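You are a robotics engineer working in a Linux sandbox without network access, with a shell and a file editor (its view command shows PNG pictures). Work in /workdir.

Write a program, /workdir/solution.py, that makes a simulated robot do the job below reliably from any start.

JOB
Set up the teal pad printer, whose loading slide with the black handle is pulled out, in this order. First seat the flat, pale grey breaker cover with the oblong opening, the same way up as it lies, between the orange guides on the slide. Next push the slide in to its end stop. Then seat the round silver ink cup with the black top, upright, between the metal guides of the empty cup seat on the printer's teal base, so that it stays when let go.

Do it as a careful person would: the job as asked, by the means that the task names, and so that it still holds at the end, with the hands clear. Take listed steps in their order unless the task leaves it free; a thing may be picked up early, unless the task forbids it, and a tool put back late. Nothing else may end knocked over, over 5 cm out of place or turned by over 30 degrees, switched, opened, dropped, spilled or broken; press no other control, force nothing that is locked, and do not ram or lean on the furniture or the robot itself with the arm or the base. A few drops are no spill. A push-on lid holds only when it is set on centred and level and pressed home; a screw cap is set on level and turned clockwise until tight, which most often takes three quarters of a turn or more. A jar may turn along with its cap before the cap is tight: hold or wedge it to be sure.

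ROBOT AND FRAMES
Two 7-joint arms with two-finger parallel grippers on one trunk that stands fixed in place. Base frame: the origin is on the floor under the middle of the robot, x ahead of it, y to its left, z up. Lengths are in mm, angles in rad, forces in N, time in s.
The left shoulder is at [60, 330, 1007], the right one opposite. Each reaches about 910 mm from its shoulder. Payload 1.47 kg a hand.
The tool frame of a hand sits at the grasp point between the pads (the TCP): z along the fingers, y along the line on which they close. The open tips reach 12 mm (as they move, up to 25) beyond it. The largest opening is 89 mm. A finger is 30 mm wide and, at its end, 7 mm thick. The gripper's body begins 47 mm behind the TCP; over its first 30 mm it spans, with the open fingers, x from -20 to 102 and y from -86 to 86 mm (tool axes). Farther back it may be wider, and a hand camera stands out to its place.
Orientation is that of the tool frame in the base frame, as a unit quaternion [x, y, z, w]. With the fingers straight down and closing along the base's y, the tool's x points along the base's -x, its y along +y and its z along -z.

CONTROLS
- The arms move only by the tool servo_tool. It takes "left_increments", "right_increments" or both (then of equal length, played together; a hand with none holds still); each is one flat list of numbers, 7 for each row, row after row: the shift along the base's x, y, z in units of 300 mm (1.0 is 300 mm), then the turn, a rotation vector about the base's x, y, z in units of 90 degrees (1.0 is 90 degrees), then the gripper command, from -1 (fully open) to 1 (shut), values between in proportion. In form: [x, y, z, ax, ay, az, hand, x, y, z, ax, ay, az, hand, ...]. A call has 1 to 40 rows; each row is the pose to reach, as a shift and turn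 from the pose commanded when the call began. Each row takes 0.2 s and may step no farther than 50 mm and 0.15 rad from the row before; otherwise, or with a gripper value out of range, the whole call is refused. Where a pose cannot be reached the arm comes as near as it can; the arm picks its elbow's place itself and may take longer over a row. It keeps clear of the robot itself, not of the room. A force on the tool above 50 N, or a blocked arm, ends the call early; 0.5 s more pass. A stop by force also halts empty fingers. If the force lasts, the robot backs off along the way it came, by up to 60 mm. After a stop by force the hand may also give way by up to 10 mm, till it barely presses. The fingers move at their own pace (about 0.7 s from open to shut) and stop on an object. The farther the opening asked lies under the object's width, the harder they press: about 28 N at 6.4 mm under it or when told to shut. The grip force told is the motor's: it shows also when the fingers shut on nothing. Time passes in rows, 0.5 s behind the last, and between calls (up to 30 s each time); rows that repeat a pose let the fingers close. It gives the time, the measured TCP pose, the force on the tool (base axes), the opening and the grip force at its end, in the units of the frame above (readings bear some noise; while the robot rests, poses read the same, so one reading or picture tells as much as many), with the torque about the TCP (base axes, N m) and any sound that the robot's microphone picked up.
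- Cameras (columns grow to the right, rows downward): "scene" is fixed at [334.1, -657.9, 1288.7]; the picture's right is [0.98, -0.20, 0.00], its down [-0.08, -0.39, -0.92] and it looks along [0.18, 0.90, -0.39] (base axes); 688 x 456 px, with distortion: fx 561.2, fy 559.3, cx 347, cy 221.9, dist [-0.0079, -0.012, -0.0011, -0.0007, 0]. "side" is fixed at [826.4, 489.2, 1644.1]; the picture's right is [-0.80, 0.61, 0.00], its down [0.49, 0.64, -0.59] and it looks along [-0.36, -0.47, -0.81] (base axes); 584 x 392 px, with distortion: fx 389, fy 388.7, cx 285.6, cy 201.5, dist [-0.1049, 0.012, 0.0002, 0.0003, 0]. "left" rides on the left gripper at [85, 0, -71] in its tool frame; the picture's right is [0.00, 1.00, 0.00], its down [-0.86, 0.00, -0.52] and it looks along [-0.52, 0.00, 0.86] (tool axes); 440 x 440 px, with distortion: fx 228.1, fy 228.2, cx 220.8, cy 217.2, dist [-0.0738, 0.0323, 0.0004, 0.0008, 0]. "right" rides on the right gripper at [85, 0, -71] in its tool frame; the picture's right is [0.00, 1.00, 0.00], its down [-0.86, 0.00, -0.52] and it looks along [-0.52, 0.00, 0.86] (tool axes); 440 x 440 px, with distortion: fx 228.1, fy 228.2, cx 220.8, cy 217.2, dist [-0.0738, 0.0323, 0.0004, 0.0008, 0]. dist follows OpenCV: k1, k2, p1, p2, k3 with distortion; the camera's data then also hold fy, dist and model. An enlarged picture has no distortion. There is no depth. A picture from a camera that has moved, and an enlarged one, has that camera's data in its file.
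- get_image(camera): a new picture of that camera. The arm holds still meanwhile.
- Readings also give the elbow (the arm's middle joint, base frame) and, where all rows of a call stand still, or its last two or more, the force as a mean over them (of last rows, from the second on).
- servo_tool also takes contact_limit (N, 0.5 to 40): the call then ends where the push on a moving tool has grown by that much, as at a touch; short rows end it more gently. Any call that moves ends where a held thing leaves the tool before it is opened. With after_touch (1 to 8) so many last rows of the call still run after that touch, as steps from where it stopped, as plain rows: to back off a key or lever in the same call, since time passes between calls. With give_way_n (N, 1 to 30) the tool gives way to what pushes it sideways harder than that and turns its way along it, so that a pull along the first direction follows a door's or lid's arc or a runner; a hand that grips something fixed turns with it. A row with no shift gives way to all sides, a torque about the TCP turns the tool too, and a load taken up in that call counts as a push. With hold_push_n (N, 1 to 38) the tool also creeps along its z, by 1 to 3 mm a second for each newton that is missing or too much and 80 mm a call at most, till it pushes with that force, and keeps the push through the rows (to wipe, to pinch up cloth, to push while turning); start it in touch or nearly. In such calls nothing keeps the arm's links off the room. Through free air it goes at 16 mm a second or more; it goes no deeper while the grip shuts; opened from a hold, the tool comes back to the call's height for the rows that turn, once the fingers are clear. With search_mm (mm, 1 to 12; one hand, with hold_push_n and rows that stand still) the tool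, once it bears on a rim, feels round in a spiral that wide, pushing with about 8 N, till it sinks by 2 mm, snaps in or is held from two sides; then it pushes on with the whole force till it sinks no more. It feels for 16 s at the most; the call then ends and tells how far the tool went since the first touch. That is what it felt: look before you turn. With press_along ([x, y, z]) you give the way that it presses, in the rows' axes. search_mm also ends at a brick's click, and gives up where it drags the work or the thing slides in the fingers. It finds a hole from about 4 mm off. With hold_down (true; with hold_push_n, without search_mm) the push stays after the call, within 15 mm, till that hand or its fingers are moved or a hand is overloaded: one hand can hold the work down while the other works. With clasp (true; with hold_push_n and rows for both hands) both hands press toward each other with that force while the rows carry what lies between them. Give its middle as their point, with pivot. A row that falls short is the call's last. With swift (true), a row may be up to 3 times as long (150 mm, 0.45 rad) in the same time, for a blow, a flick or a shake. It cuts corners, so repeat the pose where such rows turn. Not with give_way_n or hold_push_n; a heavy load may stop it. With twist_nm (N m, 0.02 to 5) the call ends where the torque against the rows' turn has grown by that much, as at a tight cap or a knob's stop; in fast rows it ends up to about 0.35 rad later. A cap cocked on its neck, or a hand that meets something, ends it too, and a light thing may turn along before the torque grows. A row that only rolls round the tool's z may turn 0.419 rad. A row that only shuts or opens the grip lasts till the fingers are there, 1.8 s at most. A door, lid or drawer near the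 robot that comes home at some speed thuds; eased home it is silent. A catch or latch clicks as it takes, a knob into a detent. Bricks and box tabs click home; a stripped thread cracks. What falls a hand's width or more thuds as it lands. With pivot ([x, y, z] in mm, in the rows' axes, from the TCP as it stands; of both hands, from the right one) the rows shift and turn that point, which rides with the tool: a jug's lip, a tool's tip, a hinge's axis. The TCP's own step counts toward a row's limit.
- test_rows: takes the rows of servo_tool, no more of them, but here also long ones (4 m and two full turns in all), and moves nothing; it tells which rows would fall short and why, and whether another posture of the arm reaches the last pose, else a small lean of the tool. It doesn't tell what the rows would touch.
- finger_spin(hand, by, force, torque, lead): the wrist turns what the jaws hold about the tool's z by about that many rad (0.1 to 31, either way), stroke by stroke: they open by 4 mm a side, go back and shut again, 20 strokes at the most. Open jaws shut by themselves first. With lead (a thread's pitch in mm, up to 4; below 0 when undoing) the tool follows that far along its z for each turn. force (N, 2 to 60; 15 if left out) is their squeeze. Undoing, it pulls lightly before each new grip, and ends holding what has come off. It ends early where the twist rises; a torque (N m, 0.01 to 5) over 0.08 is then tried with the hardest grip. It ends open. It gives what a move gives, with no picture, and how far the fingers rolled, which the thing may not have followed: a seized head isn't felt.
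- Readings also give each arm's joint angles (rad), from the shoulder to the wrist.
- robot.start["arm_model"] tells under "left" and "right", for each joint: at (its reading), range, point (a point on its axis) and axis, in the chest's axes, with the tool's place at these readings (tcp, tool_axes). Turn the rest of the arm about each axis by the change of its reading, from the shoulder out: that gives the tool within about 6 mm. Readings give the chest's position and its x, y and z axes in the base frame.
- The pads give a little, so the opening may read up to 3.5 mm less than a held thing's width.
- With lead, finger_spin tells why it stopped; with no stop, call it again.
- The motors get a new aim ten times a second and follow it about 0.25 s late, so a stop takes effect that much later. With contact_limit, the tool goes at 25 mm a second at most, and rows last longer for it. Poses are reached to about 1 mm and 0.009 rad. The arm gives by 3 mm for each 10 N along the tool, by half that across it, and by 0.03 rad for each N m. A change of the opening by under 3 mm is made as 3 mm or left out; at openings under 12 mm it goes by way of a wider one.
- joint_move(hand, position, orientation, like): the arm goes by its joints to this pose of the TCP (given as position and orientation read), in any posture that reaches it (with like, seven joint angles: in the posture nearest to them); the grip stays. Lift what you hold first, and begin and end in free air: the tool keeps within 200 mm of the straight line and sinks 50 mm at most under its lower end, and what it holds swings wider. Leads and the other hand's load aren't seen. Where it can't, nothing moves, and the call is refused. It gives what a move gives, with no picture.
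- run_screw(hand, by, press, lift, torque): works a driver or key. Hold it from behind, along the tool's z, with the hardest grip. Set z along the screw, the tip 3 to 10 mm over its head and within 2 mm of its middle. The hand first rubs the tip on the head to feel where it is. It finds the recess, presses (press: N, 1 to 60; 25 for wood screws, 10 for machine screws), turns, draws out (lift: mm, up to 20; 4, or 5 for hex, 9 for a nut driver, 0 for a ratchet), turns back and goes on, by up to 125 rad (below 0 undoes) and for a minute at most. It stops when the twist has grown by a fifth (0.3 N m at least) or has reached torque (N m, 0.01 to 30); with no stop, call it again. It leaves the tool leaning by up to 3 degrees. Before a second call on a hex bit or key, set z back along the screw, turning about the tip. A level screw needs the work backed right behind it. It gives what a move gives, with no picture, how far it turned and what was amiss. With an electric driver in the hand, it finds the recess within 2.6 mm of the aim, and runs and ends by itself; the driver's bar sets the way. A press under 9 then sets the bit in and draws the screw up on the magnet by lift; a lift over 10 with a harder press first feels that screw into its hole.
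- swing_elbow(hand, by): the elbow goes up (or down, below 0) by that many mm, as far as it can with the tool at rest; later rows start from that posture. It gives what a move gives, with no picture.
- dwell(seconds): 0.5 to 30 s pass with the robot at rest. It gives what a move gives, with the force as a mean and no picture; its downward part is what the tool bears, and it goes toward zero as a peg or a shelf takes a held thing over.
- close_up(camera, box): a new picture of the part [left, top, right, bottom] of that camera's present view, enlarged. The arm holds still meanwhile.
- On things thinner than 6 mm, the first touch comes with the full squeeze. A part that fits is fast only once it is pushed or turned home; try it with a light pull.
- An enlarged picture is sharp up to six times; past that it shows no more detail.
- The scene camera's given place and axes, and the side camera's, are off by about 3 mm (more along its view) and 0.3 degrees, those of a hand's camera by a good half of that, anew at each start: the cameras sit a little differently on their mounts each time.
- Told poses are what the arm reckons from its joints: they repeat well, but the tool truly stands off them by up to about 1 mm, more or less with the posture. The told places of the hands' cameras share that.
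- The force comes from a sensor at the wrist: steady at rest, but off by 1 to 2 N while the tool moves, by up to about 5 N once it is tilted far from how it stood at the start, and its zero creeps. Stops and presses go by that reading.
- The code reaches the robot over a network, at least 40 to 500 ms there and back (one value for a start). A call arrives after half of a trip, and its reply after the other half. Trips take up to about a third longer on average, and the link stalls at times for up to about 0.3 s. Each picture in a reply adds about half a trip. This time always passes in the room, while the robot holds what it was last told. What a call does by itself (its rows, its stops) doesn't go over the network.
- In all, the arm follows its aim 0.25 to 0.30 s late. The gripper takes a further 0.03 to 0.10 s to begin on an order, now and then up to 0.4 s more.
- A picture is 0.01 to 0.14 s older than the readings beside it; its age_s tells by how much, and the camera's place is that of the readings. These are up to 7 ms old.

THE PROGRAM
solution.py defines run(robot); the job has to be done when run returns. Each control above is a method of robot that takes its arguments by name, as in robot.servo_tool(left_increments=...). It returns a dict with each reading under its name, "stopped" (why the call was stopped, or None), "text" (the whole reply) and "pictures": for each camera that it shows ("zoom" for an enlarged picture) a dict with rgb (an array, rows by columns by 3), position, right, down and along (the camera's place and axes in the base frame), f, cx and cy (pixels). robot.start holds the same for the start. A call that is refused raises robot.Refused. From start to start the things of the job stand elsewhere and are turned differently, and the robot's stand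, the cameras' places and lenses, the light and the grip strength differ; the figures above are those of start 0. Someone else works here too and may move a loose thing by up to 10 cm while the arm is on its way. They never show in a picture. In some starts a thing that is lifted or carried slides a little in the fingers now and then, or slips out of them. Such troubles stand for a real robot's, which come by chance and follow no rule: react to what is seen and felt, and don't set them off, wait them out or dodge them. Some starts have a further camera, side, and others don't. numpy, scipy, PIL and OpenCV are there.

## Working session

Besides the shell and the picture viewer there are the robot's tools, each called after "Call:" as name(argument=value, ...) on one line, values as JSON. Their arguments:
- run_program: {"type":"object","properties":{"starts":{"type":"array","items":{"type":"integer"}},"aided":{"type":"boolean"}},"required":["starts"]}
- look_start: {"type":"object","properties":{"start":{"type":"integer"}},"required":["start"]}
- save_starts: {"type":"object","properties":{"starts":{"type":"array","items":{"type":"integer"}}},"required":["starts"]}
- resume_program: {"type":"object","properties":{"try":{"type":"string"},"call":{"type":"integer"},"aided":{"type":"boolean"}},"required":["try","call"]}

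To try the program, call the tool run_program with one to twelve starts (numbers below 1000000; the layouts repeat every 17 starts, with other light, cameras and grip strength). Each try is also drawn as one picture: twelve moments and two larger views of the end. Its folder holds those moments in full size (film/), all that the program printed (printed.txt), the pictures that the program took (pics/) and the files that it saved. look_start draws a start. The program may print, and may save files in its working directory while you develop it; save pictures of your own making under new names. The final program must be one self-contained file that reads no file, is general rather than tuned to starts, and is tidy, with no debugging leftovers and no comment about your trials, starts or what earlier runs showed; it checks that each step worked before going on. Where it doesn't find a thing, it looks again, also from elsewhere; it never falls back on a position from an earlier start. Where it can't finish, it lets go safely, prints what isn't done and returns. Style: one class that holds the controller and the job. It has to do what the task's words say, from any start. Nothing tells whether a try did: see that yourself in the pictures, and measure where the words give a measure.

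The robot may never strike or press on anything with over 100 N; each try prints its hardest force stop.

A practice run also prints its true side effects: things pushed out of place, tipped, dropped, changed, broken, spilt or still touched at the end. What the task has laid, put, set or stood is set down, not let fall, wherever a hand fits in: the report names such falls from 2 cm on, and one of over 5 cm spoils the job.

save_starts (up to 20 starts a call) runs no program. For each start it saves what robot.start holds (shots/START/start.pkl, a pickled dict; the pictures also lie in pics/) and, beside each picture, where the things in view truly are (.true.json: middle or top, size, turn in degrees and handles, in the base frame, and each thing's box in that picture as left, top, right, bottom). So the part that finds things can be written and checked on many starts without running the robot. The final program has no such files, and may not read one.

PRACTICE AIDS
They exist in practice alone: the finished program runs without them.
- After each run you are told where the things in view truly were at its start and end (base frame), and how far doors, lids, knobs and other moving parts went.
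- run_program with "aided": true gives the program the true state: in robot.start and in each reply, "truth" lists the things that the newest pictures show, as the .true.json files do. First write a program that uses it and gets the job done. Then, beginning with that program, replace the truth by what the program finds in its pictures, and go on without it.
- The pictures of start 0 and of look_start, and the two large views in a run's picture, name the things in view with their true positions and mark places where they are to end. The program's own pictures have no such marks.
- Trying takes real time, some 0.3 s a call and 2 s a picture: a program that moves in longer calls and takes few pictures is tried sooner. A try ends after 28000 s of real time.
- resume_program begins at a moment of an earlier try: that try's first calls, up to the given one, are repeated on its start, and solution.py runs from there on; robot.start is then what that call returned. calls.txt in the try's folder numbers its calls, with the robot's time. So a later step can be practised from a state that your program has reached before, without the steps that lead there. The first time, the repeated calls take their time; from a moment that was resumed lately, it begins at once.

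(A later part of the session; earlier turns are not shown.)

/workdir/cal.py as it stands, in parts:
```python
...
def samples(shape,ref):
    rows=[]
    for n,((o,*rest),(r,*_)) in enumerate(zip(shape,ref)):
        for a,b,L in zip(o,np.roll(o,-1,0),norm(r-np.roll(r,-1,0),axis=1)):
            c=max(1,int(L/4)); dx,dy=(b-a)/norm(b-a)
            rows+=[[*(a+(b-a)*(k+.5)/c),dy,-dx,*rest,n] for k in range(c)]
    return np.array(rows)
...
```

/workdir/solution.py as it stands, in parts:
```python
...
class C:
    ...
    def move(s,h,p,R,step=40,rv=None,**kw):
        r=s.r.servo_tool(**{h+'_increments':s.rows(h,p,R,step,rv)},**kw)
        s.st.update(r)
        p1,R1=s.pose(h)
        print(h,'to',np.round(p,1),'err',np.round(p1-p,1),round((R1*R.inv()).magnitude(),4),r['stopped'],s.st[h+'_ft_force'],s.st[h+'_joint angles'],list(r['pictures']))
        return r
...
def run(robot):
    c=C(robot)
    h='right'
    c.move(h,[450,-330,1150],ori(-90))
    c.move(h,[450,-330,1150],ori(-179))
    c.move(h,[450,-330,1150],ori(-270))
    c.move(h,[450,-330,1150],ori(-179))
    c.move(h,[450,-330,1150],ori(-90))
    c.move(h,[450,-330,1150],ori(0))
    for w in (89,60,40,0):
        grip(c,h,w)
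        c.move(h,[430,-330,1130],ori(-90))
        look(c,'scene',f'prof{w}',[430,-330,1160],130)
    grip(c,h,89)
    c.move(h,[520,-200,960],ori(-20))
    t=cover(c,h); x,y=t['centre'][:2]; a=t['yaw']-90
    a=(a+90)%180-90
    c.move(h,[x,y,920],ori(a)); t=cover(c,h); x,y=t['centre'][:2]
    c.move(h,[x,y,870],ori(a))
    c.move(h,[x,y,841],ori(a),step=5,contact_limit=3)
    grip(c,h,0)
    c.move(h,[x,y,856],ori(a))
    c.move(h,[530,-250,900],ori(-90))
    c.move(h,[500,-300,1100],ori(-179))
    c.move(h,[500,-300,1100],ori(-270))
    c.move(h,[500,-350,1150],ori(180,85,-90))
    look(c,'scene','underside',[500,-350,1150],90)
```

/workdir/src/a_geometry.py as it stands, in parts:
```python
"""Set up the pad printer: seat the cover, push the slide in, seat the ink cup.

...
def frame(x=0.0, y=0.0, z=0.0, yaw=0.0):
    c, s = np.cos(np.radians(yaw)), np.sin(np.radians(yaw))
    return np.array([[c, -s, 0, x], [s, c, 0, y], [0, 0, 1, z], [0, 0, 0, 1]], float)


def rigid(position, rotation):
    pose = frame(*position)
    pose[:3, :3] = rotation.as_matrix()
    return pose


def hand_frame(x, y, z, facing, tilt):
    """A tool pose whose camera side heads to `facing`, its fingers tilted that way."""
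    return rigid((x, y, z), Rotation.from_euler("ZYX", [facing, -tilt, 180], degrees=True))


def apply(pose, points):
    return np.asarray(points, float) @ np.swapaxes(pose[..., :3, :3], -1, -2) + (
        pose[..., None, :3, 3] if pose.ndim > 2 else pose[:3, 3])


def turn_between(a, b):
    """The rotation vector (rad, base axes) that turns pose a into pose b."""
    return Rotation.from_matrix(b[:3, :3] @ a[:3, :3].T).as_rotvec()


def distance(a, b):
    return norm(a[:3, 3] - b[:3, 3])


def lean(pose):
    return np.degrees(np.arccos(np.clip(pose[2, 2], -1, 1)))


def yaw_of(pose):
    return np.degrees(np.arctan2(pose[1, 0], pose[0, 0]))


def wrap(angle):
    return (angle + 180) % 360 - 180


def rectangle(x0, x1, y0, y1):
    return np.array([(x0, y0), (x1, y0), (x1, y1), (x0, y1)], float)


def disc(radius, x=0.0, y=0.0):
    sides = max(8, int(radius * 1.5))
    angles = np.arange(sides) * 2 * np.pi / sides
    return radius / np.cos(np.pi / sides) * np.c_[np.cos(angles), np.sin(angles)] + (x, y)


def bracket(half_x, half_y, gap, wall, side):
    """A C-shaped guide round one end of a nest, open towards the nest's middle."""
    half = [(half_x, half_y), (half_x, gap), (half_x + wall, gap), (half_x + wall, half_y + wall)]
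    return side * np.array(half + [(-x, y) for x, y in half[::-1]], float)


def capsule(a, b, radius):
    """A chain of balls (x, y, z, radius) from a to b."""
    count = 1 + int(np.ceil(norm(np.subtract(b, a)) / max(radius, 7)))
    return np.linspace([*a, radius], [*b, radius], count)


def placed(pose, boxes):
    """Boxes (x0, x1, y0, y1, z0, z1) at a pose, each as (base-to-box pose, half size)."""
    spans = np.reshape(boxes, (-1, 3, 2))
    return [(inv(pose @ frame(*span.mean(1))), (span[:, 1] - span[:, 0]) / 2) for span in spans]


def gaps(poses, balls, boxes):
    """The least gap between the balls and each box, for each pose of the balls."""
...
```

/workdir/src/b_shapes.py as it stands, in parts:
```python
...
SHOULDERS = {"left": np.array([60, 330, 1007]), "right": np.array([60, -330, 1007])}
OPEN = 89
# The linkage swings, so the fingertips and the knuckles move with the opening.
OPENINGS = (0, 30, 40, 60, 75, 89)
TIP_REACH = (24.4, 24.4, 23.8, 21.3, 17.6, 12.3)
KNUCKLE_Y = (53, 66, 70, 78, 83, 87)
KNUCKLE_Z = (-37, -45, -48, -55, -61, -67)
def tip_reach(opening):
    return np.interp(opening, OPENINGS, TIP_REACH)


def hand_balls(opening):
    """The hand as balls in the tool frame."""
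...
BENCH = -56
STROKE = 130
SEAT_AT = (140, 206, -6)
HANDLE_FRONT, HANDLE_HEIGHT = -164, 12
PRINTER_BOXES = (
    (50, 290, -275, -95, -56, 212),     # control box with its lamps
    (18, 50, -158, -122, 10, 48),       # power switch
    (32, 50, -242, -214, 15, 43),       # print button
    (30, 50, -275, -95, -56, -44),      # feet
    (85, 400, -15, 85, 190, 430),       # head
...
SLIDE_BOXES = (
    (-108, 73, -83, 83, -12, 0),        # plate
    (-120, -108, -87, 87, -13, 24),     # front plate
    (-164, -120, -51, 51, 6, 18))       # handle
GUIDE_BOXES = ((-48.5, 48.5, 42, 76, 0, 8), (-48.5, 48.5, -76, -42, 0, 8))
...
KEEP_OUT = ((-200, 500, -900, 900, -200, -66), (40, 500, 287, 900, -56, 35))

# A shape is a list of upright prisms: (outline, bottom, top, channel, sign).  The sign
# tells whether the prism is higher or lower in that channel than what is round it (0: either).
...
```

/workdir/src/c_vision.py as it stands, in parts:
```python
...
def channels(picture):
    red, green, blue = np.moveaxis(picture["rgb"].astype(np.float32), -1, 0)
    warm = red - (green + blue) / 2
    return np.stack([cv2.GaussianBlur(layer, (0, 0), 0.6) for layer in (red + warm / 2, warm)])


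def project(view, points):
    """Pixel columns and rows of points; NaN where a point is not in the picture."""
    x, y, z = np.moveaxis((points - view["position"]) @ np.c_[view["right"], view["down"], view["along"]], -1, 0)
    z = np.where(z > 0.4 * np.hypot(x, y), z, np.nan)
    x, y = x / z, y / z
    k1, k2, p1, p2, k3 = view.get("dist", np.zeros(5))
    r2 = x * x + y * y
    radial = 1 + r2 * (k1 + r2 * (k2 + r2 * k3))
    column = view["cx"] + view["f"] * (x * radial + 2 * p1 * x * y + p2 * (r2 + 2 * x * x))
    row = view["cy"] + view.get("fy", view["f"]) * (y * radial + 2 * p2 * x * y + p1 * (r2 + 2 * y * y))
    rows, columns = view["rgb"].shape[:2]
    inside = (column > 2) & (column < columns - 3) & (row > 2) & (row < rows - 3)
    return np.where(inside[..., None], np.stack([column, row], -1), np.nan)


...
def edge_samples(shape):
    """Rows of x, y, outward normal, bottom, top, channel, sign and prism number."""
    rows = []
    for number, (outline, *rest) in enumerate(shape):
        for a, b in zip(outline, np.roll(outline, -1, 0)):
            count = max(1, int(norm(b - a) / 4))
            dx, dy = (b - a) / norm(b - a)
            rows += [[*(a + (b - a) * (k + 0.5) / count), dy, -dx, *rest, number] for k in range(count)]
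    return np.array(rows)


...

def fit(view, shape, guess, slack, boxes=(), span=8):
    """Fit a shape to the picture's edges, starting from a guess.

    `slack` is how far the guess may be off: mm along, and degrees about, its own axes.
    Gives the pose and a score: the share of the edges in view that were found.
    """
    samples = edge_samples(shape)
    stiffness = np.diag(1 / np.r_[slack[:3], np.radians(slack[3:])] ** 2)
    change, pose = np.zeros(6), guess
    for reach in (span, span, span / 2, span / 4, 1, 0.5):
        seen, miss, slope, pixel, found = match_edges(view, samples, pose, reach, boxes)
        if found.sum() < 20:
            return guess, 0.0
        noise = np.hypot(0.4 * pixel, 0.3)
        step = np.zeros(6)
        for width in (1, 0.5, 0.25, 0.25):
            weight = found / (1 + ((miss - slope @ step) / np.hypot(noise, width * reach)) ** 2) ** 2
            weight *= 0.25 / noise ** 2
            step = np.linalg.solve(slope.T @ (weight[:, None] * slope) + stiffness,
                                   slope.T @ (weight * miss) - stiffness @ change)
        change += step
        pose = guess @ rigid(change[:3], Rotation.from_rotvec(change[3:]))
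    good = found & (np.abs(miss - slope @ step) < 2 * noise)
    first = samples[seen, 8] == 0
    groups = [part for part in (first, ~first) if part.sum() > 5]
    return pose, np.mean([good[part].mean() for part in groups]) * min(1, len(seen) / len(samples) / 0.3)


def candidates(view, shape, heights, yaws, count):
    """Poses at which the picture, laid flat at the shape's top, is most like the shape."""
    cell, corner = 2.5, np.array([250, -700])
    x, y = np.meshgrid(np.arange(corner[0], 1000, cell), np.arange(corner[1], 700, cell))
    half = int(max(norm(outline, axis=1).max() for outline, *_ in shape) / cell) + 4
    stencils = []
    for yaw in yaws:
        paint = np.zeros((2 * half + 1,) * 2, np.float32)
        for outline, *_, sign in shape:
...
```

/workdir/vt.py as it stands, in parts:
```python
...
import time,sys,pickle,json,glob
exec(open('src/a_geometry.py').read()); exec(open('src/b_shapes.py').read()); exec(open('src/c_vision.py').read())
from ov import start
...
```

```bash
cd /workdir; python3 - <<'E'
s=open('src/b_shapes.py').read()
i=s.index('# A shape is a list')
s=s[:i]+'''# Free places on the bench, beside the slide, where a thing can wait for a better grip.
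WAITING_PLACES = [frame(-110, side * y, BENCH) for side in (-1, 1) for y in (190, 240, 300)]

# A shape is a list of upright prisms: (outline, bottom, top, channel, sign).  The bottom
# edge is looked for where the wall shows, else the top edge.  The sign tells whether the
# prism is higher or lower in that channel than what is round it (0: either).
PALE, WARM = 0, 1
GUIDES = [(bracket(40.8, 68.3, 42.7, 7.4, side), 1.3, 7.8, WARM, 1) for side in (1, -1)]
SEAT = [(rectangle(-60.2, 160.2, -50.2, 50.2), 0.3, 0.3, WARM, 1)] + [
    (bracket(36.2, 36.2, 22.3, 7.8, side), 7.5, 7.5, PALE, 0) for side in (1, -1)]


def cover_grip(across, along, height, tilt, opening, width, cost):
    """A grip across the cover, given by where the fingertips' lowest corner ends up."""
    tips = hand_frame(across, along, height + 15 * abs(np.sin(np.radians(tilt))), 90, tilt)
    return dict(pose=tips @ frame(z=-tip_reach(width)), opening=opening, width=width, cost=cost)


COVER = dict(
    name="breaker cover",
    shape=([(rectangle(-37.5, 37.5, -65, 65), 0, 20, PALE, 1),
            (rectangle(-17, 17, -24, 24), 20, 21.5, PALE, -1)]
           + [(disc(5.75, x, y), 20, 20, PALE, -1) for x in (-23, 0, 23) for y in (-56, 56)]
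           + [(disc(2.75, x, y), 20, 20, PALE, -1) for x in (-31, 31) for y in (-20, 20)]),
    yaws=range(0, 180, 10),
    spins=(0, 180),
    slabs=[(0, (-37.5, 37.5, -65, 65, 0, 20))],
    balls=np.vstack([capsule((x, -56, 10), (x, 56, 10), 10) for x in (-28.5, 0, 28.5)]),
    grips=([cover_grip(0, along, 3.5, tilt, OPEN, 75, abs(along) / 3 + abs(tilt) / 2)
            for along in (0, -16, 16, -34, 34, -52, 52) for tilt in (0, 15, 30, -15)]
           # Where no finger fits beside the cover, one goes into its opening.
           + [cover_grip(across, -6, 12, 22, 40, 29.5, 120) for across in (-23, 23)]),
    nest=GUIDES,
    sight=30)

CUP = dict(
    name="ink cup",
    shape=[(disc(30), 48, 48, PALE, 1), (disc(33), 0, np.nan, PALE, 1), (disc(15.8), 48, 56, PALE, -1)],
    yaws=(0,),
    spins=range(0, 360, 15),
    slabs=[(yaw, (-29, 29, -15, 15, 0, 52)) for yaw in (0, 60, 120)],
    balls=np.vstack([np.c_[disc(25), np.full((37, 2), (z, 7))][::2] for z in (7, 24, 41)]),
    grips=[dict(pose=hand_frame(0, 0, 38, 0, tilt), opening=82, width=60, cost=abs(tilt - 30))
           for tilt in (30, 15, 45, 0)],
    nest=SEAT,
    sight=0)


def thing_boxes(thing, pose):
    return [box for yaw, slab in thing["slabs"] for box in placed(pose @ frame(yaw=yaw), slab)]


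'''
s=s.replace('''OPEN = 89
''','''OPEN = 89
PARKED = {"left": hand_frame(380, 360, 1130, 0, 25), "right": hand_frame(380, -360, 1130, 0, 25)}
LOOKOUTS = (("left", hand_frame(420, 60, 1110, 0, 35)), ("right", PARKED["right"]), ("left", PARKED["left"]),
            ("right", hand_frame(470, -170, 1080, 30, 30)), ("left", hand_frame(470, 260, 1080, -30, 30)))
''')
open('src/b_shapes.py','w').write(s)
s=open('src/c_vision.py').read()
s=s.replace('view["cx"] + view','view["cx"] - 0.5 + view').replace('view["cy"] + view','view["cy"] - 0.5 + view')
s=s.replace('''def fit(view, shape, guess, slack, boxes=(), span=8):''','''def fit(view, shape, guess, slack, boxes=(), span=8, share=0.3):''')
s=s.replace('''    Gives the pose and a score: the share of the edges in view that were found.
''','''    Gives the pose and a score: how much of the edges in view was found, of which there
    must be at least the given share.  The score is None where too little is in view.
''')
s=s.replace('''        if found.sum() < 20:
            return guess, 0.0
''','''        if len(seen) < 0.6 * share * len(samples):
            return guess, None if pose is guess else 0.0
''')
i=s.index('    first = samples[seen, 8] == 0'); j=s.index('def candidates')
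s=s[:i]+'''    signs = samples[:, 7]
    return pose, np.mean([good[signs[seen] == sign].sum()
                          / max((signs[seen] == sign).sum(), share * (signs == sign).sum())
                          for sign in set(signs) - {0}])


'''+s[j:]
s=s.replace('channel, sign and prism number."""','channel and sign."""').replace('for number, (outline, *rest) in enumerate(shape):','for outline, *rest in shape:').replace(', *rest, number]',', *rest]')
open('src/c_vision.py','w').write(s)
E
cat > src/d_job.py <<'E'
# ---------------------------------------------------------------- the job

TRIES = 8
HOVER = 70          # how far behind a grip the hand looks at the thing
LIFT = 12           # how high a thing is carried over the bench
RISE = 24           # how high over its nest a thing is lined up
TOO_AWKWARD = 450
SEEN = 0.62


class PrinterSetup:
    """Drives the two arms and does the job.  A step that goes wrong raises RuntimeError."""

    def __init__(self, robot):
        self.robot = robot
        self.troubles = (RuntimeError, robot.Refused)
        self.state = dict(robot.start)
        self.opening = {hand: OPEN for hand in HANDS}
        self.printer = None
        self.nests = {}     # by a thing's name: the pose in which it is to end
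        self.where = {}     # by a thing's name: the pose in which it was last seen lying
        self.held = None    # the hand, the thing, its width and its pose in the tool frame

    # ------------------------------------------------------------ steps

    def run(self):
        steps = [("find the printer", self.find_printer),
                 ("seat the breaker cover", lambda: self.seat(COVER)),
                 ("push the slide in", self.push_slide),
                 ("seat the ink cup", lambda: self.seat(CUP))]
        while steps and self.attempt(*steps[0]):
            steps.pop(0)
        if self.held:
            self.attempt("put the load down", self.let_go)
        for hand in HANDS:
            self.attempt(f"take the {hand} hand away", lambda: self.travel(hand, PARKED[hand]))
        print("Not done: " + "; ".join(name for name, _ in steps) if steps else "The printer is set up.")

    def attempt(self, name, step):
        for _ in range(TRIES):
            try:
                step()
                return True
            except self.troubles as trouble:
                print(f"Trying to {name}: {trouble}")
        return False

    def find_printer(self):
        """Find the orange guides from afar, then measure them from close by."""
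        self.printer = None
        for view in self.views_around():
            heights = [z for z in view["position"][2] - np.geomspace(200, 700, 18) if 650 < z < 1020]
            fits = [fit(view, GUIDES, guess, (20, 20, 30, 0.05, 0.05, 10), share=0.8)
                    for guess in candidates(view, GUIDES, heights, range(-40, 41, 10), 8)]
            pose, score = max(fits, key=lambda item: item[1] or 0, default=(None, 0))
            if (score or 0) > SEEN:
                self.printer = self.nests[COVER["name"]] = pose
                self.survey(view)
                self.printer = self.measure_slide()
                self.nests[CUP["name"]] = self.printer @ frame(*SEAT_AT)
                return
        raise RuntimeError("the orange guides are nowhere to be seen")

    def seat(self, thing):
        """Bring a thing into its nest, by way of a waiting place where one grip won't do."""
        for _ in range(3):
            if not self.held:
                self.find(thing)
                self.pick(thing)
            if self.held:
                self.put_down()
            if self.is_seated(thing):
                return
        raise RuntimeError(f"the {thing['name']} is not in its place yet")

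    def push_slide(self):
        """Push the slide by its handle till it stops, and see that it went all the way."""
        self.shove(HANDLE_FRONT, HANDLE_HEIGHT + 15, STROKE - self.slide_travel(), to_stop=True)
        self.measure_slide()
        if self.slide_travel() < STROKE - 4:
            raise RuntimeError(f"the slide is still {STROKE - self.slide_travel():.0f} mm out")

    def let_go(self):
        """Set the load down at a waiting place, or failing that on what lies under it."""
        try:
            self.put_down(seating=False)
        except self.troubles:
            if self.held:
                hand = self.held["hand"]
                if self.move(hand, frame(z=-150) @ self.tool(hand), 3, limit=4):
                    raise
                self.release(hand)

    # ------------------------------------------------------------ handling

    def pick(self, thing):
        """Grip a thing and lift it, unless a close look shows it to be in its nest."""
        name, looked = thing["name"], False
        for _ in range(5):
            _, hand, grip, goal = self.best_grip(thing, self.where[name])
            hover = goal @ frame(z=-HOVER)
            if looked and self.is_at(hand, hover, 12):
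                break
            self.make_room(hand)
            self.set_opening(hand, grip["opening"])
            self.travel(hand, hover)
            looked = self.examine(hand, thing)
            if looked and self.is_seated(thing):
                return
            self.find(thing)
        else:
            raise RuntimeError(f"the {name} is not where the hand looks for it")

        self.set_opening(hand, grip["opening"])
        self.move(hand, hover, 10)
        lying = self.where[name]
        if not self.move(hand, goal, 4, limit=4) and not self.is_at(hand, goal, 4):
            self.back_away(hand, f"a finger touched something on its way round the {name}")
        if not self.examine(hand, thing) or distance(lying, self.where[name]) > 6:
            self.back_away(hand, f"the {name} is not between the fingers")
        pose = inv(self.tool(hand)) @ self.where[name]
        self.set_opening(hand, 0)
        width = self.state[f"{hand}_grip_width"]
        if abs(width - grip["width"]) > 5:
            self.set_opening(hand, grip["opening"])
            self.back_away(hand, f"the fingers closed to {width:.0f} mm on the {name}")
        self.held = dict(hand=hand, thing=thing, width=width, opening=grip["opening"], pose=pose)
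        del self.where[name]
        if not self.move(hand, frame(z=LIFT) @ self.tool(hand), 4, limit=10):
            raise RuntimeError(f"the {name} caught on something")

    def put_down(self, seating=True):
        """Carry the held thing over its place, line it up by sight and lower it to a touch."""
        held, looked = self.held, False
        hand, thing = held["hand"], held["thing"]
        for _ in range(5):
            target, in_nest = self.best_place(seating)
            goal = target @ inv(held["pose"])
            # The hand stands back a little, so that its camera sees the nest past the load.
            back = -thing["sight"] * frame(yaw=facing_of(goal))[:2, 0] * in_nest
            sight = frame(*back, RISE if in_nest else LIFT) @ goal
            if looked and self.is_at(hand, sight, 10):
                break
            self.travel(hand, sight)
            view = self.look(hand)
            self.measure_load(view)
            looked = not in_nest or self.measure_nest(view, thing)
        else:
            raise RuntimeError(f"the {thing['name']} can't be lined up")

        above = frame(z=RISE - 6 if in_nest else LIFT) @ goal
        self.move(hand, above, 6)
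        touched = not self.move(hand, frame(z=-8) @ goal, 2.5, limit=4)
        height = self.tool(hand)[2, 3] - goal[2, 3]
        if not touched or height > (4.5 if in_nest else 9):
            self.move(hand, above, 6)
            raise RuntimeError(f"the {thing['name']} stopped {height:.0f} mm over its place")
        self.release(hand)
        if not self.examine(hand, thing):
            self.where.pop(thing["name"], None)

    def release(self, hand):
        held, self.held = self.held, None
        self.where[held["thing"]["name"]] = self.tool(hand) @ held["pose"]
        self.set_opening(hand, held["opening"])
        self.move(hand, self.tool(hand) @ frame(z=-HOVER), 10)

    def back_away(self, hand, reason):
        self.move(hand, self.tool(hand) @ frame(z=-HOVER), 10)
        raise RuntimeError(reason)

    def shove(self, face, height, stroke, to_stop=False):
        """Move the slide along its runners with the backs of the shut fingers."""
        slide, way = self.nests[COVER["name"]], np.sign(stroke)
        along = lambda length: frame(*slide[:3, 0] * length)
        touches = [(hand, slide @ hand_frame(face - way * 13, 0, height, facing, 0))
                   for hand in HANDS for facing in (90, -90)]
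        hand, touch = min(touches, key=lambda option: self.strain(
            option[0], np.array([option[1], along(stroke) @ option[1]])).sum())
        self.make_room(hand)
        self.set_opening(hand, 0)
        self.travel(hand, frame(z=35) @ along(-way * 12) @ touch)
        if not self.move(hand, along(-way * 12) @ touch, 5, limit=5):
            self.back_away(hand, "the fingers touched something beside the slide's handle")
        for limit in (8, 20, 32, 40):
            arrived = self.move(hand, along(stroke + 14 * to_stop) @ touch, 3, limit=limit)
            moved = (self.tool(hand) - touch)[:3, 3] @ slide[:3, 0]
            if arrived or "click" in str(self.state["heard"]):
                break
        moved = np.clip(moved, *sorted((0, stroke)))
        self.nests[COVER["name"]] = along(moved) @ slide
        if COVER["name"] in self.where and distance(self.where[COVER["name"]], slide) < 10:
            self.where[COVER["name"]] = along(moved) @ self.where[COVER["name"]]
        self.move(hand, along(-way * 12) @ self.tool(hand), 6)
        self.move(hand, frame(z=45) @ self.tool(hand), 15)

    # ------------------------------------------------------------ seeing

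    def look(self, camera):
        view = dict(self.robot.get_image(camera=camera)["pictures"][camera])
        view["layers"] = channels(view)
        view["balls"] = np.vstack([moved_balls(self.tool(hand), hand_balls(self.state[f"{hand}_grip_width"]))
                                   for hand in HANDS])
        return view

    def views_around(self):
        """Pictures from one lookout after the other, and last from the fixed cameras."""
        for hand, pose in LOOKOUTS:
            self.make_room(hand)
            self.set_opening(hand, OPEN)
            self.travel(hand, pose)
            yield self.look(hand)
        for camera in self.robot.start["pictures"]:
            if camera not in HANDS:
                yield self.look(camera)

    def find(self, thing):
        """See to it that the thing's place is known, looking from elsewhere as needed."""
        def views():
            yield from (self.look(hand) for hand in self.nearest_hands())
            yield from self.views_around()

        search = views()
        while thing["name"] not in self.where:
            view = next(search, None)
            if view is None:
                raise RuntimeError(f"the {thing['name']} is nowhere to be seen")
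            self.survey(view)

    def nearest_hands(self):
        return sorted(HANDS, key=lambda hand: self.tool(hand)[2, 3])

    def examine(self, hand, thing):
        """Take a close look at a thing, and at its nest if it lies there.  True if it was seen."""
        view, name = self.look(hand), thing["name"]
        if name not in self.survey(view):
            return False
        if distance(self.where[name], self.nests[name]) < 40:
            self.measure_nest(view, thing)
        return True

    def survey(self, view):
        """Bring the loose things' places up to date.  Gives the names of those seen."""
        seen = []
        for thing in (COVER, CUP):
            name, boxes = thing["name"], self.solids(without=thing)
            if self.held and self.held["thing"] is thing:
                continue
            slack = (20, 20, 5, 2, 2, 20 if thing is COVER else 0.01)
            pose, score = None, 0
            if name in self.where:
                pose, score = fit(view, thing["shape"], self.where[name], slack, boxes)
                if score is None or distance(pose, frame(*view["position"])) > 450 and score < SEEN:
                    continue
            if score < 0.8:
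                heights = self.printer[2, 3] + np.array([BENCH, -20, 2])
                for guess in candidates(view, thing["shape"], heights, thing["yaws"], 8):
                    pose, score = max((pose, score), fit(view, thing["shape"], guess, slack, boxes, share=0.45),
                                      key=lambda item: item[1] or 0)
            if score > SEEN:
                self.where[name] = pose if lean(pose) > 10 else level(pose)
                self.leans[name] = lean(pose)
                seen.append(name)
            else:
                self.where.pop(name, None)
        return seen

    def measure_slide(self):
        """Look at the guides from one and the same place in front of the printer."""
        self.make_room("left")
        self.set_opening("left", OPEN)
        self.travel("left", self.printer @ hand_frame(-70, 70, 110, 0, 40))
        view = self.look("left")
        if not self.measure_nest(view, COVER, span=12):
            raise RuntimeError("the orange guides don't show where they should")
        self.survey(view)
        return self.nests[COVER["name"]]

    def measure_nest(self, view, thing, span=6):
        pose, score = fit(view, thing["nest"], self.nests[thing["name"]], (8, 8, 5, 0.05, 0.05, 1),
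                          self.solids(), span, share=0.25)
        if (score or 0) > 0.5:
            self.nests[thing["name"]] = pose
        return (score or 0) > 0.5

    def measure_load(self, view):
        """Measure how the held thing sits in the fingers; it may have slid or swung."""
        held = self.held
        thing, tool = held["thing"], self.tool(held["hand"])
        slack = (10, 10, 10, 5, 5, 5) if thing is COVER else (10, 10, 10, 2, 2, 0.01)
        shifts = [(0, 0, 0)] + list(product((0, -12, 12), (0, 8), (0, -0.2, 0.2)))
        best = None, 0
        for x, z, swing in shifts:
            guess = tool @ rigid((x, 0, z), Rotation.from_rotvec((0, swing, 0))) @ held["pose"]
            best = max(best, fit(view, thing["shape"], guess, slack, span=6), key=lambda item: item[1] or 0)
            if best[1] > 0.8:
                break
        if best[1] < SEEN:
            raise RuntimeError(f"the {thing['name']} doesn't show in the hand")
        held["pose"] = inv(tool) @ best[0]

    def is_seated(self, thing):
        name = thing["name"]
        if name not in self.where:
            return False
        offset = inv(self.nests[name]) @ self.where[name]
        skew = min(abs(wrap(yaw_of(offset) - spin)) for spin in thing["spins"]) if thing is COVER else 0
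        return np.abs(offset[:3, 3]).max() < 4.5 and skew < 4 and self.leans[name] < 3

    def slide_travel(self):
        return (inv(self.printer) @ self.nests[COVER["name"]])[0, 3]

    # ------------------------------------------------------------ planning

    def solids(self, without=None):
        """The printer and the loose things, held or lying, as boxes."""
        boxes = placed(self.printer, PRINTER_BOXES) + placed(self.nests[COVER["name"]], SLIDE_BOXES)
        for thing in (COVER, CUP):
            if thing is not without and thing["name"] in self.where:
                boxes += thing_boxes(thing, self.where[thing["name"]])
            elif thing is not without and self.held and self.held["thing"] is thing:
                boxes += thing_boxes(thing, self.tool(self.held["hand"]) @ self.held["pose"])
        return boxes

    def obstacles(self, without=None):
        return (self.solids(without) + placed(self.nests[COVER["name"]], GUIDE_BOXES)
                + placed(self.printer, KEEP_OUT))

    def wrist_roll(self, hand, poses):
        """The camera side's heading, counted from the way that the arm reaches out."""
        reach = poses[..., :3, 3] - SHOULDERS[hand]
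        heading = np.degrees(np.arctan2(reach[..., 1], reach[..., 0]))
        # Near the dead angle, the last joint's reading tells on which side the wrist is.
        bias = np.degrees(self.state[f"{hand}_joint angles"][6]) * (0.1 if hand == "left" else -0.1)
        return bias + wrap(facing_of(poses) - heading - bias), heading

    def strain(self, hand, poses):
        """How near the arm comes to its full stretch and to the end of its wrist's roll."""
        arm = poses[..., :3, 3] - 247 * poses[..., :3, 2] - SHOULDERS[hand]
        along = (arm * poses[..., :3, 2]).sum(-1)
        stretch = np.hypot(along, np.sqrt((arm ** 2).sum(-1) - along ** 2) - 76)
        roll, _ = self.wrist_roll(hand, poses)
        return 100 * (np.exp(np.minimum(stretch - 636, 40) / 8) + np.exp((np.abs(roll) - 155) / 12))

    def best_spin(self, hand, thing, pose, grip, boxes, from_here=False):
        """The cost, and the thing's pose, of the easiest of the ways to hold it so at that pose."""
        spun = np.array([pose @ frame(yaw=spin) for spin in thing["spins"]])
        tools = spun @ grip["pose"]
        approach = np.stack([tools @ frame(z=-HOVER * part) for part in (0, 0.33, 0.66, 1)])
        balls = np.vstack([hand_balls(grip["opening"]), hand_balls(grip["width"])])
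        costs = crowding(gaps(approach, balls, boxes).min(0)) + self.strain(hand, approach).max(0)
        if from_here:
            here = self.tool(hand)
            costs += [min(distance(here, hover) / 20, 8) + 5 * norm(turn_between(here, hover))
                      for hover in approach[-1]]
        return costs.min(), spun[costs.argmin()]

    def places(self, thing, boxes, seating=True):
        """The nest and the waiting places, each with the cost of what is left to do from there."""
        nest, options = self.nests[thing["name"]], []
        to_nest = {(hand, k): self.best_spin(hand, thing, nest, grip, boxes)[0] + grip["cost"]
                   for hand in HANDS for k, grip in enumerate(thing["grips"][:4])}
        for place in WAITING_PLACES:
            place = self.printer @ place
            rest = min(cost + self.best_spin(hand, thing, place, thing["grips"][k], boxes)[0]
                       for (hand, k), cost in to_nest.items())
            options.append((min(rest, 300) + crowding(gaps(place, thing["balls"], boxes)), place))
        return [(0, nest)] * seating + sorted(options, key=lambda option: option[0])[:3]

    def best_grip(self, thing, pose):
        """The cost, hand, grip and tool pose that bring a lying thing most easily to its nest."""
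        boxes = self.obstacles(without=thing)
        places = self.places(thing, boxes)
        takes = [(*self.best_spin(hand, thing, pose, grip, boxes, from_here=True), hand, grip)
                 for hand in HANDS for grip in thing["grips"]]
        best = np.inf,
        for cost, spun, hand, grip in takes:
            if cost < TOO_AWKWARD:
                cost += grip["cost"] + min(rest + self.best_spin(hand, thing, place, grip, boxes)[0]
                                           for rest, place in places)
                best = min(best, (cost, hand, grip, spun @ grip["pose"]), key=lambda option: option[0])
        if len(best) == 1:
            raise RuntimeError(f"no hand fits round the {thing['name']}")
        return best

    def best_place(self, seating):
        """Where to set the held thing down, and whether that is its nest."""
        hand, thing = self.held["hand"], self.held["thing"]
        boxes, grip = self.obstacles(without=thing), dict(self.held, pose=inv(self.held["pose"]))
        options = [(rest, *self.best_spin(hand, thing, place, grip, boxes, from_here=True))
                   for rest, place in self.places(thing, boxes, seating)]
        rest, _, target = min(options, key=lambda option: option[0] + option[1])
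        return target, rest == 0

    def between(self, hand, a, b, pace):
        """Poses from a to b; the hand rolls the way round that its wrist allows."""
        spin = sum(self.wrist_roll(hand, b)) - sum(self.wrist_roll(hand, a))
        rest = turn_between(a, frame(yaw=-spin) @ b)
        turn = abs(np.radians(spin)) + norm(rest)
        count = int(max(distance(a, b) / pace, turn / min(0.12, pace / 150))) + 1
        part = np.linspace(0, 1, count + 1)[:, None]
        poses = np.tile(a, (count + 1, 1, 1))
        poses[:, :3, 3] += part * (b - a)[:3, 3]
        poses[:, :3, :3] = (Rotation.from_rotvec(part * (0, 0, np.radians(spin)))
                            * Rotation.from_rotvec(part * rest)).as_matrix() @ a[:3, :3]
        return poses

    def route(self, hand, goal):
        """The cheapest chain of straight legs to the goal, as (end of leg, least gap on it)."""
        start, load = self.tool(hand), self.held if self.held and self.held["hand"] == hand else None
        balls = hand_balls(self.state[f"{hand}_grip_width"])
        if load:
            balls = np.vstack([balls, moved_balls(load["pose"], load["thing"]["balls"])])
        boxes = self.obstacles(without=load and load["thing"])
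        low, high = sorted((start[2, 3], goal[2, 3]))
        nodes = [start, goal]
        for end, turned in product((start, goal), repeat=2):
            for detour, z in product(((0, 0), (-60, 0), (-140, 0), (0, 70), (0, -70)),
                                     (low, high, high + 25, max(high + 50, low + 110))):
                node = turned.copy()
                node[:3, 3] = *(end[:2, 3] + self.printer[:2, :2] @ detour), z
                if gaps(node, balls, boxes).min() > 3:
                    nodes.append(node)
        nodes = np.array(nodes)
        spots, facings = nodes[:, :3, 3], sum(self.wrist_roll(hand, nodes))
        lengths = np.hypot(norm(spots[:, None] - spots, axis=-1), 2 * (facings[:, None] - facings))
        # A load is kept low, so that it has little way to fall.
        costs = 60 + lengths * (1 + bool(load) * ((spots[:, None, 2] + spots[:, 2]) / 2 - low) / 25)
        least = {}
        while True:
            previous, chain = dijkstra(costs, indices=0, return_predecessors=True)[1], [1]
            while chain[0] != 0:
                chain.insert(0, previous[chain[0]])
            legs = list(zip(chain, chain[1:]))
            if all(leg in least for leg in legs):
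                return [(nodes[b], least[a, b]) for a, b in legs]
            for a, b in set(legs) - set(least):
                poses = self.between(hand, nodes[a], nodes[b], 12)
                room = gaps(poses, balls, boxes)
                least[a, b] = room.min()
                costs[a, b] += (lengths[a, b] + 10) * np.mean(crowding(room) / 4 + self.strain(hand, poses) / 20)

    # ------------------------------------------------------------ moving

    def tool(self, hand):
        return rigid(self.state[f"{hand}_position"], Rotation.from_quat(self.state[f"{hand}_orientation"]))

    def is_at(self, hand, pose, within):
        return distance(self.tool(hand), pose) < within and norm(turn_between(self.tool(hand), pose)) < within / 80

    def make_room(self, hand):
        other = HANDS[hand == "left"]
        self.travel(other, PARKED[other])

    def travel(self, hand, goal):
        """Go to a pose round the obstacles: briskly in the open, feeling the way where it is tight."""
        if self.is_at(hand, goal, 3):
            return
        for end, gap in self.route(hand, goal) if self.printer is not None else [(goal, np.inf)]:
            start = self.tool(hand)
            if not (self.move(hand, end, 5, limit=7) if gap < 9 else self.move(hand, end, 20 if self.held else 40)):
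                way_back = self.between(hand, self.tool(hand), start, 15)
                self.move(hand, way_back[1], 5)
                raise RuntimeError(f"the {hand} hand met something on its way")

    def move(self, hand, goal, pace, limit=None):
        """Go straight to a pose, `pace` mm a row.  False if a touch stopped the hand."""
        while True:
            poses = list(self.between(hand, self.tool(hand), goal, pace)[1:])
            part = poses[:20 if pace > 10 else 38]
            self.send(hand, part + part[-1:], **({"contact_limit": limit} if limit else {}))
            self.check_hold()
            if self.state["stopped"]:
                return False
            if not self.is_at(hand, part[-1], 12):
                raise RuntimeError(f"the {hand} arm fell short")
            if len(part) == len(poses):
                return True

    def set_opening(self, hand, opening):
        if opening != self.opening[hand]:
            self.opening[hand] = opening
            self.send(hand, [self.tool(hand)] * 3)

    def send(self, hand, poses, **options):
        start, command = self.tool(hand), 1 - 2 * self.opening[hand] / OPEN
        rows = [[*(pose - start)[:3, 3] / 300, *turn_between(start, pose) / (np.pi / 2), command] for pose in poses]
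        reply = self.robot.servo_tool(**{f"{hand}_increments": np.ravel(rows).tolist()}, **options)
        self.state.update({"heard": None, **reply})

    def check_hold(self):
        """Notice a load that has left the fingers, and take the hand off it."""
        held = self.held
        if held and self.state[f"{held['hand']}_grip_width"] < held["width"] - 8:
            self.held = None
            self.move(held["hand"], frame(z=HOVER) @ self.tool(held["hand"]), 15)
            self.set_opening(held["hand"], OPEN)
            raise RuntimeError(f"the {held['thing']['name']} slipped out of the fingers")


def run(robot):
    PrinterSetup(robot).run()
E
python3 - <<'E'
s=open('/workdir/src/a_geometry.py').read()
s=s.replace('''def wrap(angle):''','''def facing_of(tool):
    return np.degrees(np.arctan2(tool[..., 0, 1], -tool[..., 1, 1]))


def level(pose):
    return frame(*pose[:3, 3], yaw_of(pose))


def wrap(angle):''')
s=s.replace('''def placed(pose, boxes):''','''def moved_balls(pose, balls):
    return np.c_[apply(pose, balls[:, :3]), balls[:, 3]]


def placed(pose, boxes):''')
s+='''def crowding(room):
    """The cost of having only these gaps to the boxes."""
    return (150 * np.exp(-np.maximum(room, -25) / 6)).sum(-1)


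'''
open('/workdir/src/a_geometry.py','w').write(s)
s=open('/workdir/src/d_job.py').read()
s=s.replace('''        self.held = None    # the hand''','''        self.leans = {}     # by a thing's name: how far it was seen to lean
        self.held = None    # the hand''')
open('/workdir/src/d_job.py','w').write(s)
E
cat > src/z_dev.py <<'E'


# ---- development hooks
import pickle, time
def _fmt(p):
    e = Rotation.from_matrix(p[:3, :3]).as_euler('ZYX', degrees=True)
    return '(%6.1f %6.1f %6.1f | %6.1f %5.1f %5.1f)' % (*p[:3, 3], *e)
def _tf(p):
    return '(%6.1f %6.1f %6.1f | f%6.1f t%5.1f)' % (*p[:3, 3], facing_of(p), 180 - lean(p))
_P = PrinterSetup
_n = [0, 0]
def _wrap(name, after):
    f = getattr(_P, name)
    def g(self, *a, **k):
        t = time.process_time(); r = f(self, *a, **k); after(self, a, k, r, time.process_time() - t); return r
    setattr(_P, name, g)
def _send(s, a, k, r, t):
    h = a[0]; _n[0] += 1; st = s.state
    print('  #%d %5.1fs %s n%d' % (_n[0], st['clock'], h[0], len(a[1])), _tf(s.tool(h)), 'err %.1f %.3f' % (distance(s.tool(h), a[1][-1]), norm(turn_between(s.tool(h), a[1][-1]))),
          k.get('contact_limit', ''), 'w%.1f' % st[h + '_grip_width'], 'F', st[h + '_ft_force'], 'J', np.round(st[h + '_joint angles'], 1).tolist(), 'e%d' % st[h + '_elbow'][2], (st['stopped'] or '')[:130], st['heard'] or '')
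def _look(s, a, k, r, t):
    _n[0] += 1; _n[1] += 1; print('  #%d look %d' % (_n[0], _n[1]), a[0])
    pickle.dump(({k: v for k, v in r.items() if k != 'layers'}, s.printer, dict(s.nests), dict(s.where), s.held and dict(s.held, thing=s.held['thing']['name']), {k: v for k, v in s.state.items() if k not in ('pictures', 'arm_model')}), open('look%02d.pkl' % _n[1], 'wb'))
_scores = []
_fit = fit
def fit(view, shape, *a, **k):
    r = _fit(view, shape, *a, **k); _scores.append(('G' if shape is GUIDES else 'S' if shape is SEAT else 'C' if shape is COVER['shape'] else 'K', r[1])); return r
def _sc():
    out = ''
    for key in 'GSCK':
        v = ['-' if x is None else '%d' % (100 * x) for c, x in _scores if c == key]
        if v: out += ' %s[%s]' % (key, ' '.join(v))
    _scores.clear(); return out
_wrap('send', _send); _wrap('look', _look)
_wrap('survey', lambda s, a, k, r, t: print('survey', [(n, _fmt(s.where[n]), round(float(s.leans[n]), 1)) for n in r], 'unknown:', [x['name'] for x in (COVER, CUP) if x['name'] not in s.where], _sc(), '%.1fs' % t))
_wrap('measure_nest', lambda s, a, k, r, t: print('nest', r, _fmt(s.nests[a[1]['name']]), _sc()))
_wrap('measure_load', lambda s, a, k, r, t: print('load', _fmt(s.tool(s.held['hand']) @ s.held['pose']), 'in tool', np.round(s.held['pose'][:3, 3], 1), _sc()))
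_wrap('best_grip', lambda s, a, k, r, t: print('grip', round(r[0]), r[1], _tf(r[2]['pose']), _tf(r[3]), '%.1fs' % t))
_wrap('best_place', lambda s, a, k, r, t: print('place', _fmt(r[0]), r[1], '%.1fs' % t))
_wrap('route', lambda s, a, k, r, t: print('route', a[0], [(_tf(p), round(float(g))) for p, g in r], '%.1fs' % t))
E
cat > build.sh <<'E'
#!/bin/bash
cd /workdir; cat src/[a-d]_*.py > solution.py
for x in "$@"; do cat src/z_$x.py >> solution.py; done
python3 -c "import solution" && wc -l solution.py
E
chmod +x build.sh; ./build.sh dev
```

```text
927 solution.py
```

Call:
run_program(starts=[0])

```text
start 0: the program ran to its end; ended at 123 s after 49 calls; force stops 0; side effects: none; picture: runs/008_start0/film.png
truly, at the start (base frame, mm): blank breaker cover middle [588.0, -148.0, 830.0], turned 98.0 degrees; pad printer fixture top [640.0, 44.0, 876.0], turned -90.0 degrees; pad printer loading slide middle [605.0, 44.0, 872.0], slid to 130.0 (shut 0.0, open 130.0); ink cup middle [519.0, 311.0, 848.0], turned 168.0 degrees; ink cup seat top [780.0, 250.0, 870.0], turned -90.0 degrees; pad printer power switch middle [675.0, -96.0, 905.0], turned to 0.0 degrees (shut 0.0, open 90.0); pad printer print button middle [681.0, -184.0, 905.0], slid to -0.0 (shut 0.0, open 2.0); pad printer printing pad middle [770.0, 80.0, 1000.0], slid to -0.0 (shut 0.0, open 70.0)
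truly, at the end (base frame, mm): blank breaker cover middle [588.0, -148.0, 830.0], turned 98.0 degrees; pad printer fixture top [640.0, 44.0, 876.0], turned -90.0 degrees; pad printer loading slide middle [605.0, 44.0, 872.0], slid to 130.0 (shut 0.0, open 130.0); ink cup middle [519.0, 311.0, 848.0], turned 168.0 degrees; ink cup seat top [780.0, 250.0, 870.0], turned -90.0 degrees; lens cloth middle [554.0, 548.0, 821.0], its own corners [[476.0, 611.0, 824.0], [491.0, 474.0, 821.0], [628.0, 486.0, 824.0], [613.0, 623.0, 821.0]], 100% lying open; pad printer print button middle [681.0, -184.0, 905.0], slid to -0.0 (shut 0.0, open 2.0)
truly, parts that move: pad printer loading slide slides from 0 (shut) to 130 (open) mm: 130 at the start, 130 to 130 on the way, 130 at the end; pad printer power switch turns from 0 (shut) to 90 (open) degrees: 0 at the start, 0 to 0 on the way, 0 at the end; pad printer print button slides from 0 (shut) to 2 (open) mm: -0 at the start, -0 to -0 on the way, -0 at the end; pad printer printing pad slides from 0 (shut) to 70 (open) mm: -0 at the start, -0 to -0 on the way, -0 at the end; thirty-two amp unmarked breaker handle turns from -18 (shut) to 18 (open) degrees: -18 at the start, -18 to -18 on the way, -18 at the end
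s l n2 ( 551.1 -176.0  925.8 | f   7.9 t 22.0) err 1.1 0.005  w40.5 F [0.2, 0.2, -0.1] J [0.6, 0.8, 0.4, 1.2, -0.7, 1.1, 1.3] e1184  
  #40 look 9 left
survey [('breaker cover', '( 588.0 -148.1  821.6 |   97.8   0.0   0.0)', 0.2)] unknown: []  C[98] K[-] 0.0s
grip 148 left (  23.0  -15.1   40.2 | f  90.0 t 22.0) ( 576.1 -173.0  861.9 | f   7.8 t 22.0) 1.1s
  #41 100.2s l n2 ( 549.7 -176.7  926.9 | f   8.0 t 22.0) err 0.5 0.005  w40.5 F [-0.1, 0.1, 0.0] J [0.6, 0.8, 0.4, 1.2, -0.7, 1.1, 1.3] e1184  
  #42 104.7s l n19 ( 574.7 -174.1  867.1 | f   7.4 t 22.0) err 5.5 0.009 4 w40.5 F [0.1, 0.5, 0.8] J [0.6, 0.9, 0.4, 1.2, -0.7, 1.0, 1.3] e1157 stopped in row 19 (left hand): the force on the tool changed by as much as was asked; the commanded pose now lies on the row's lin 
  #43 107.2s l n9 ( 549.0 -177.9  931.9 | f   7.5 t 22.1) err 0.2 0.005  w40.5 F [0.0, 0.1, 0.0] J [0.6, 0.8, 0.4, 1.2, -0.7, 1.2, 1.3] e1186  
Trying to seat the breaker cover: a finger touched something on its way round the breaker cover
grip 148 left (  23.0  -15.1   40.2 | f  90.0 t 22.0) ( 576.1 -173.0  861.9 | f   7.8 t 22.0) 0.9s
route left [('( 550.1 -176.5  926.8 | f   7.8 t 22.0)', 58)] 0.0s
  #44 109.3s l n2 ( 550.2 -176.4  926.5 | f   7.5 t 22.1) err 0.3 0.006  w40.5 F [0.2, 0.3, 0.1] J [0.6, 0.8, 0.4, 1.2, -0.7, 1.1, 1.3] e1186  
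  #45 look 10 left
survey [('breaker cover', '( 588.0 -148.0  821.2 |   97.8   0.0   0.0)', 0.0)] unknown: []  C[99] K[-] 0.0s
grip 148 left (  23.0  -15.1   40.2 | f  90.0 t 22.0) ( 576.1 -172.8  861.4 | f   7.8 t 22.0) 0.9s
  #46 111.7s l n2 ( 550.1 -176.4  926.7 | f   8.0 t 21.8) err 0.4 0.007  w40.5 F [0.0, 0.4, 0.2] J [0.6, 0.8, 0.4, 1.2, -0.7, 1.1, 1.3] e1186  
  #47 116.1s l n19 ( 573.8 -174.2  867.3 | f   7.9 t 22.0) err 6.4 0.006 4 w40.5 F [-0.2, 0.5, 0.7] J [0.6, 0.9, 0.4, 1.2, -0.7, 1.0, 1.3] e1158 stopped in row 19 (left hand): the force on the tool changed by as much as was asked; the commanded pose now lies on the row's lin 
  #48 118.6s l n9 ( 547.5 -177.9  931.8 | f   7.9 t 22.0) err 0.6 0.002  w40.5 F [0.0, 0.1, 0.0] J [0.7, 0.8, 0.4, 1.2, -0.7, 1.1, 1.3] e1187  
Trying to seat the breaker cover: a finger touched something on its way round the breaker cover
route left [('( 380.0  360.0 1130.0 | f  -0.0 t 25.0)', 43)] 0.0s
  #49 122.6s l n16 ( 380.8  360.0 1130.1 | f  -0.0 t 25.1) err 0.8 0.004  w40.5 F [0.3, 0.0, -0.1] J [0.2, -0.9, -0.2, 2.4, -0.2, 1.2, 0.1] e1229  
Not done: seat the breaker cover; push the slide in; seat the ink cup
```

```bash
cd /workdir; wc -l src/*; head -32 runs/008_start0/printed.txt | cut -c1-250
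```

```text
  117 src/a_geometry.py
  112 src/b_shapes.py
  155 src/c_vision.py
  503 src/d_job.py
   40 src/z_dev.py
  927 total
  #1   4.9s r n21 ( 380.2 -269.8 1142.3 | f  60.0 t 16.7) err 0.4 0.001  w88.7 F [0.3, -0.1, -0.1] J [0.2, -0.6, -0.1, 2.2, 0.2, 1.4, -1.0] e1273  
  #2   7.8s r n11 ( 380.1 -360.0 1129.8 | f  -0.2 t 25.0) err 0.2 0.005  w88.7 F [0.2, -0.2, -0.1] J [-0.2, -0.9, 0.0, 2.4, 0.1, 1.2, -0.2] e1235  
  #3  12.7s l n21 ( 394.8  102.0 1110.8 | f -67.5 t 22.3) err 0.3 0.006  w88.7 F [0.3, 0.2, 0.0] J [0.7, -0.5, -0.2, 2.2, 0.2, 1.1, -0.7] e1288  
  #4  16.0s l n13 ( 420.1   59.8 1109.9 | f   0.1 t 34.6) err 0.2 0.009  w88.7 F [-0.1, 0.2, -0.3] J [0.2, -0.5, 0.5, 2.2, -0.2, 0.9, 0.8] e1286  
  #5 look 1 left
survey [('breaker cover', '( 588.8 -149.7  818.4 |   98.1   0.0   0.0)', 0.7), ('ink cup', '( 518.3  312.7  820.3 |    0.0   0.0   0.0)', 1.2)] unknown: []  G[79 83 38 44 44 41 41 37] C[96 53 26 - 0 25 22 19] K[99 37 21 18 - - 7 9] 1.6s
route left [('( 569.4  114.6  986.3 | f  -0.1 t 40.0)', 76)] 0.0s
  #6  23.5s l n7 ( 568.7  114.9  986.1 | f  -0.3 t 40.1) err 0.8 0.006  w88.7 F [-0.2, 0.2, -0.2] J [-0.2, -0.1, 0.6, 2.3, -0.8, 0.3, 1.1] e1302  
  #7 look 2 left
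nest True ( 639.2   44.1  876.6 |   -0.1   0.0   0.0)  G[89]
survey [('breaker cover', '( 587.6 -150.0  819.4 |   97.8   0.0   0.0)', 0.3), ('ink cup', '( 517.7  311.1  820.7 |    0.0   0.0   0.0)', 0.3)] unknown: []  C[83] K[91] 0.0s
grip 159 left (  23.0  -15.1   40.2 | f  90.0 t 22.0) ( 575.8 -174.8  859.6 | f   7.8 t 22.0) 1.1s
  #8  26.6s l n3 ( 568.7  114.4  986.0 | f  -0.3 t 40.1) err 0.5 0.000  w40.5 F [-0.2, 0.3, -0.3] J [-0.2, -0.1, 0.6, 2.3, -0.8, 0.3, 1.1] e1302  
route left [('( 549.8 -178.4  924.5 | f   7.8 t 22.0)', 29)] 0.0s
  #9  29.3s l n9 ( 550.0 -178.3  924.9 | f   8.1 t 22.1) err 0.4 0.007  w40.5 F [0.1, 0.5, -0.2] J [0.5, 0.8, 0.6, 1.2, -0.8, 1.2, 1.4] e1175  
  #10 look 3 left
survey [('breaker cover', '( 588.0 -148.1  821.2 |   97.8   0.0   0.0)', 0.2)] unknown: []  C[99] K[-] 0.0s
grip 148 left (  23.0  -15.1   40.2 | f  90.0 t 22.0) ( 576.1 -172.9  861.4 | f   7.8 t 22.0) 1.1s
  #11  31.8s l n2 ( 550.1 -176.1  927.0 | f   7.7 t 22.1) err 0.8 0.006  w40.5 F [0.1, 0.3, 0.0] J [0.5, 0.8, 0.6, 1.2, -0.8, 1.2, 1.4] e1180  
  #12  36.2s l n19 ( 573.9 -174.4  867.6 | f   7.7 t 21.9) err 6.7 0.004 4 w40.5 F [-0.7, 0.7, 1.3] J [0.5, 0.9, 0.6, 1.2, -0.9, 1.1, 1.4] e1151 stopped in row 19 (left hand): the force on the tool changed by as much as was asked; the commanded pose 
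  #13  38.6s l n8 ( 548.0 -177.2  931.8 | f   7.5 t 22.1) err 0.9 0.004  w40.5 F [0.0, 0.3, -0.1] J [0.5, 0.8, 0.6, 1.2, -0.8, 1.2, 1.4] e1182  
Trying to seat the breaker cover: a finger touched something on its way round the breaker cover
grip 148 left (  23.0  -15.1   40.2 | f  90.0 t 22.0) ( 576.1 -172.9  861.4 | f   7.8 t 22.0) 1.0s
route left [('( 550.1 -176.5  926.3 | f   7.8 t 22.0)', 58)] 0.0s
  #14  40.8s l n2 ( 550.5 -176.9  926.5 | f   7.5 t 22.1) err 0.6 0.007  w40.5 F [-0.2, -0.1, 0.1] J [0.5, 0.8, 0.6, 1.2, -0.8, 1.2, 1.4] e1180  
  #15 look 4 left
survey [('breaker cover', '( 588.0 -148.2  821.6 |   97.7   0.0   0.0)', 0.4)] unknown: []  C[99] K[-] 0.0s
grip 148 left (  23.0  -15.1   40.2 | f  90.0 t 22.0) ( 576.1 -173.0  861.8 | f   7.7 t 22.0) 1.0s
  #16  43.1s l n2 ( 549.7 -176.4  926.7 | f   8.1 t 22.1) err 0.4 0.007  w40.5 F [0.0, 0.1, 0.0] J [0.6, 0.8, 0.6, 1.2, -0.8, 1.2, 1.4] e1179  
  #17  47.6s l n19 ( 575.4 -174.3  867.2 | f   7.6 t 21.6) err 5.6 0.012 4 w40.5 F [-0.5, 0.5, 1.1] J [0.6, 0.9, 0.5, 1.1, -0.8, 1.1, 1.4] e1149 stopped in row 19 (left hand): the force on the tool changed by as much as was asked; the commanded pose 
  #18  50.0s l n8 ( 549.5 -178.5  932.1 | f   7.6 t 21.8) err 0.5 0.003  w40.5 F [0.0, 0.0, -0.2] J [0.6, 0.8, 0.6, 1.1, -0.8, 1.2, 1.4] e1179  
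Trying to seat the breaker cover: a finger touched something on its way round the breaker cover
```

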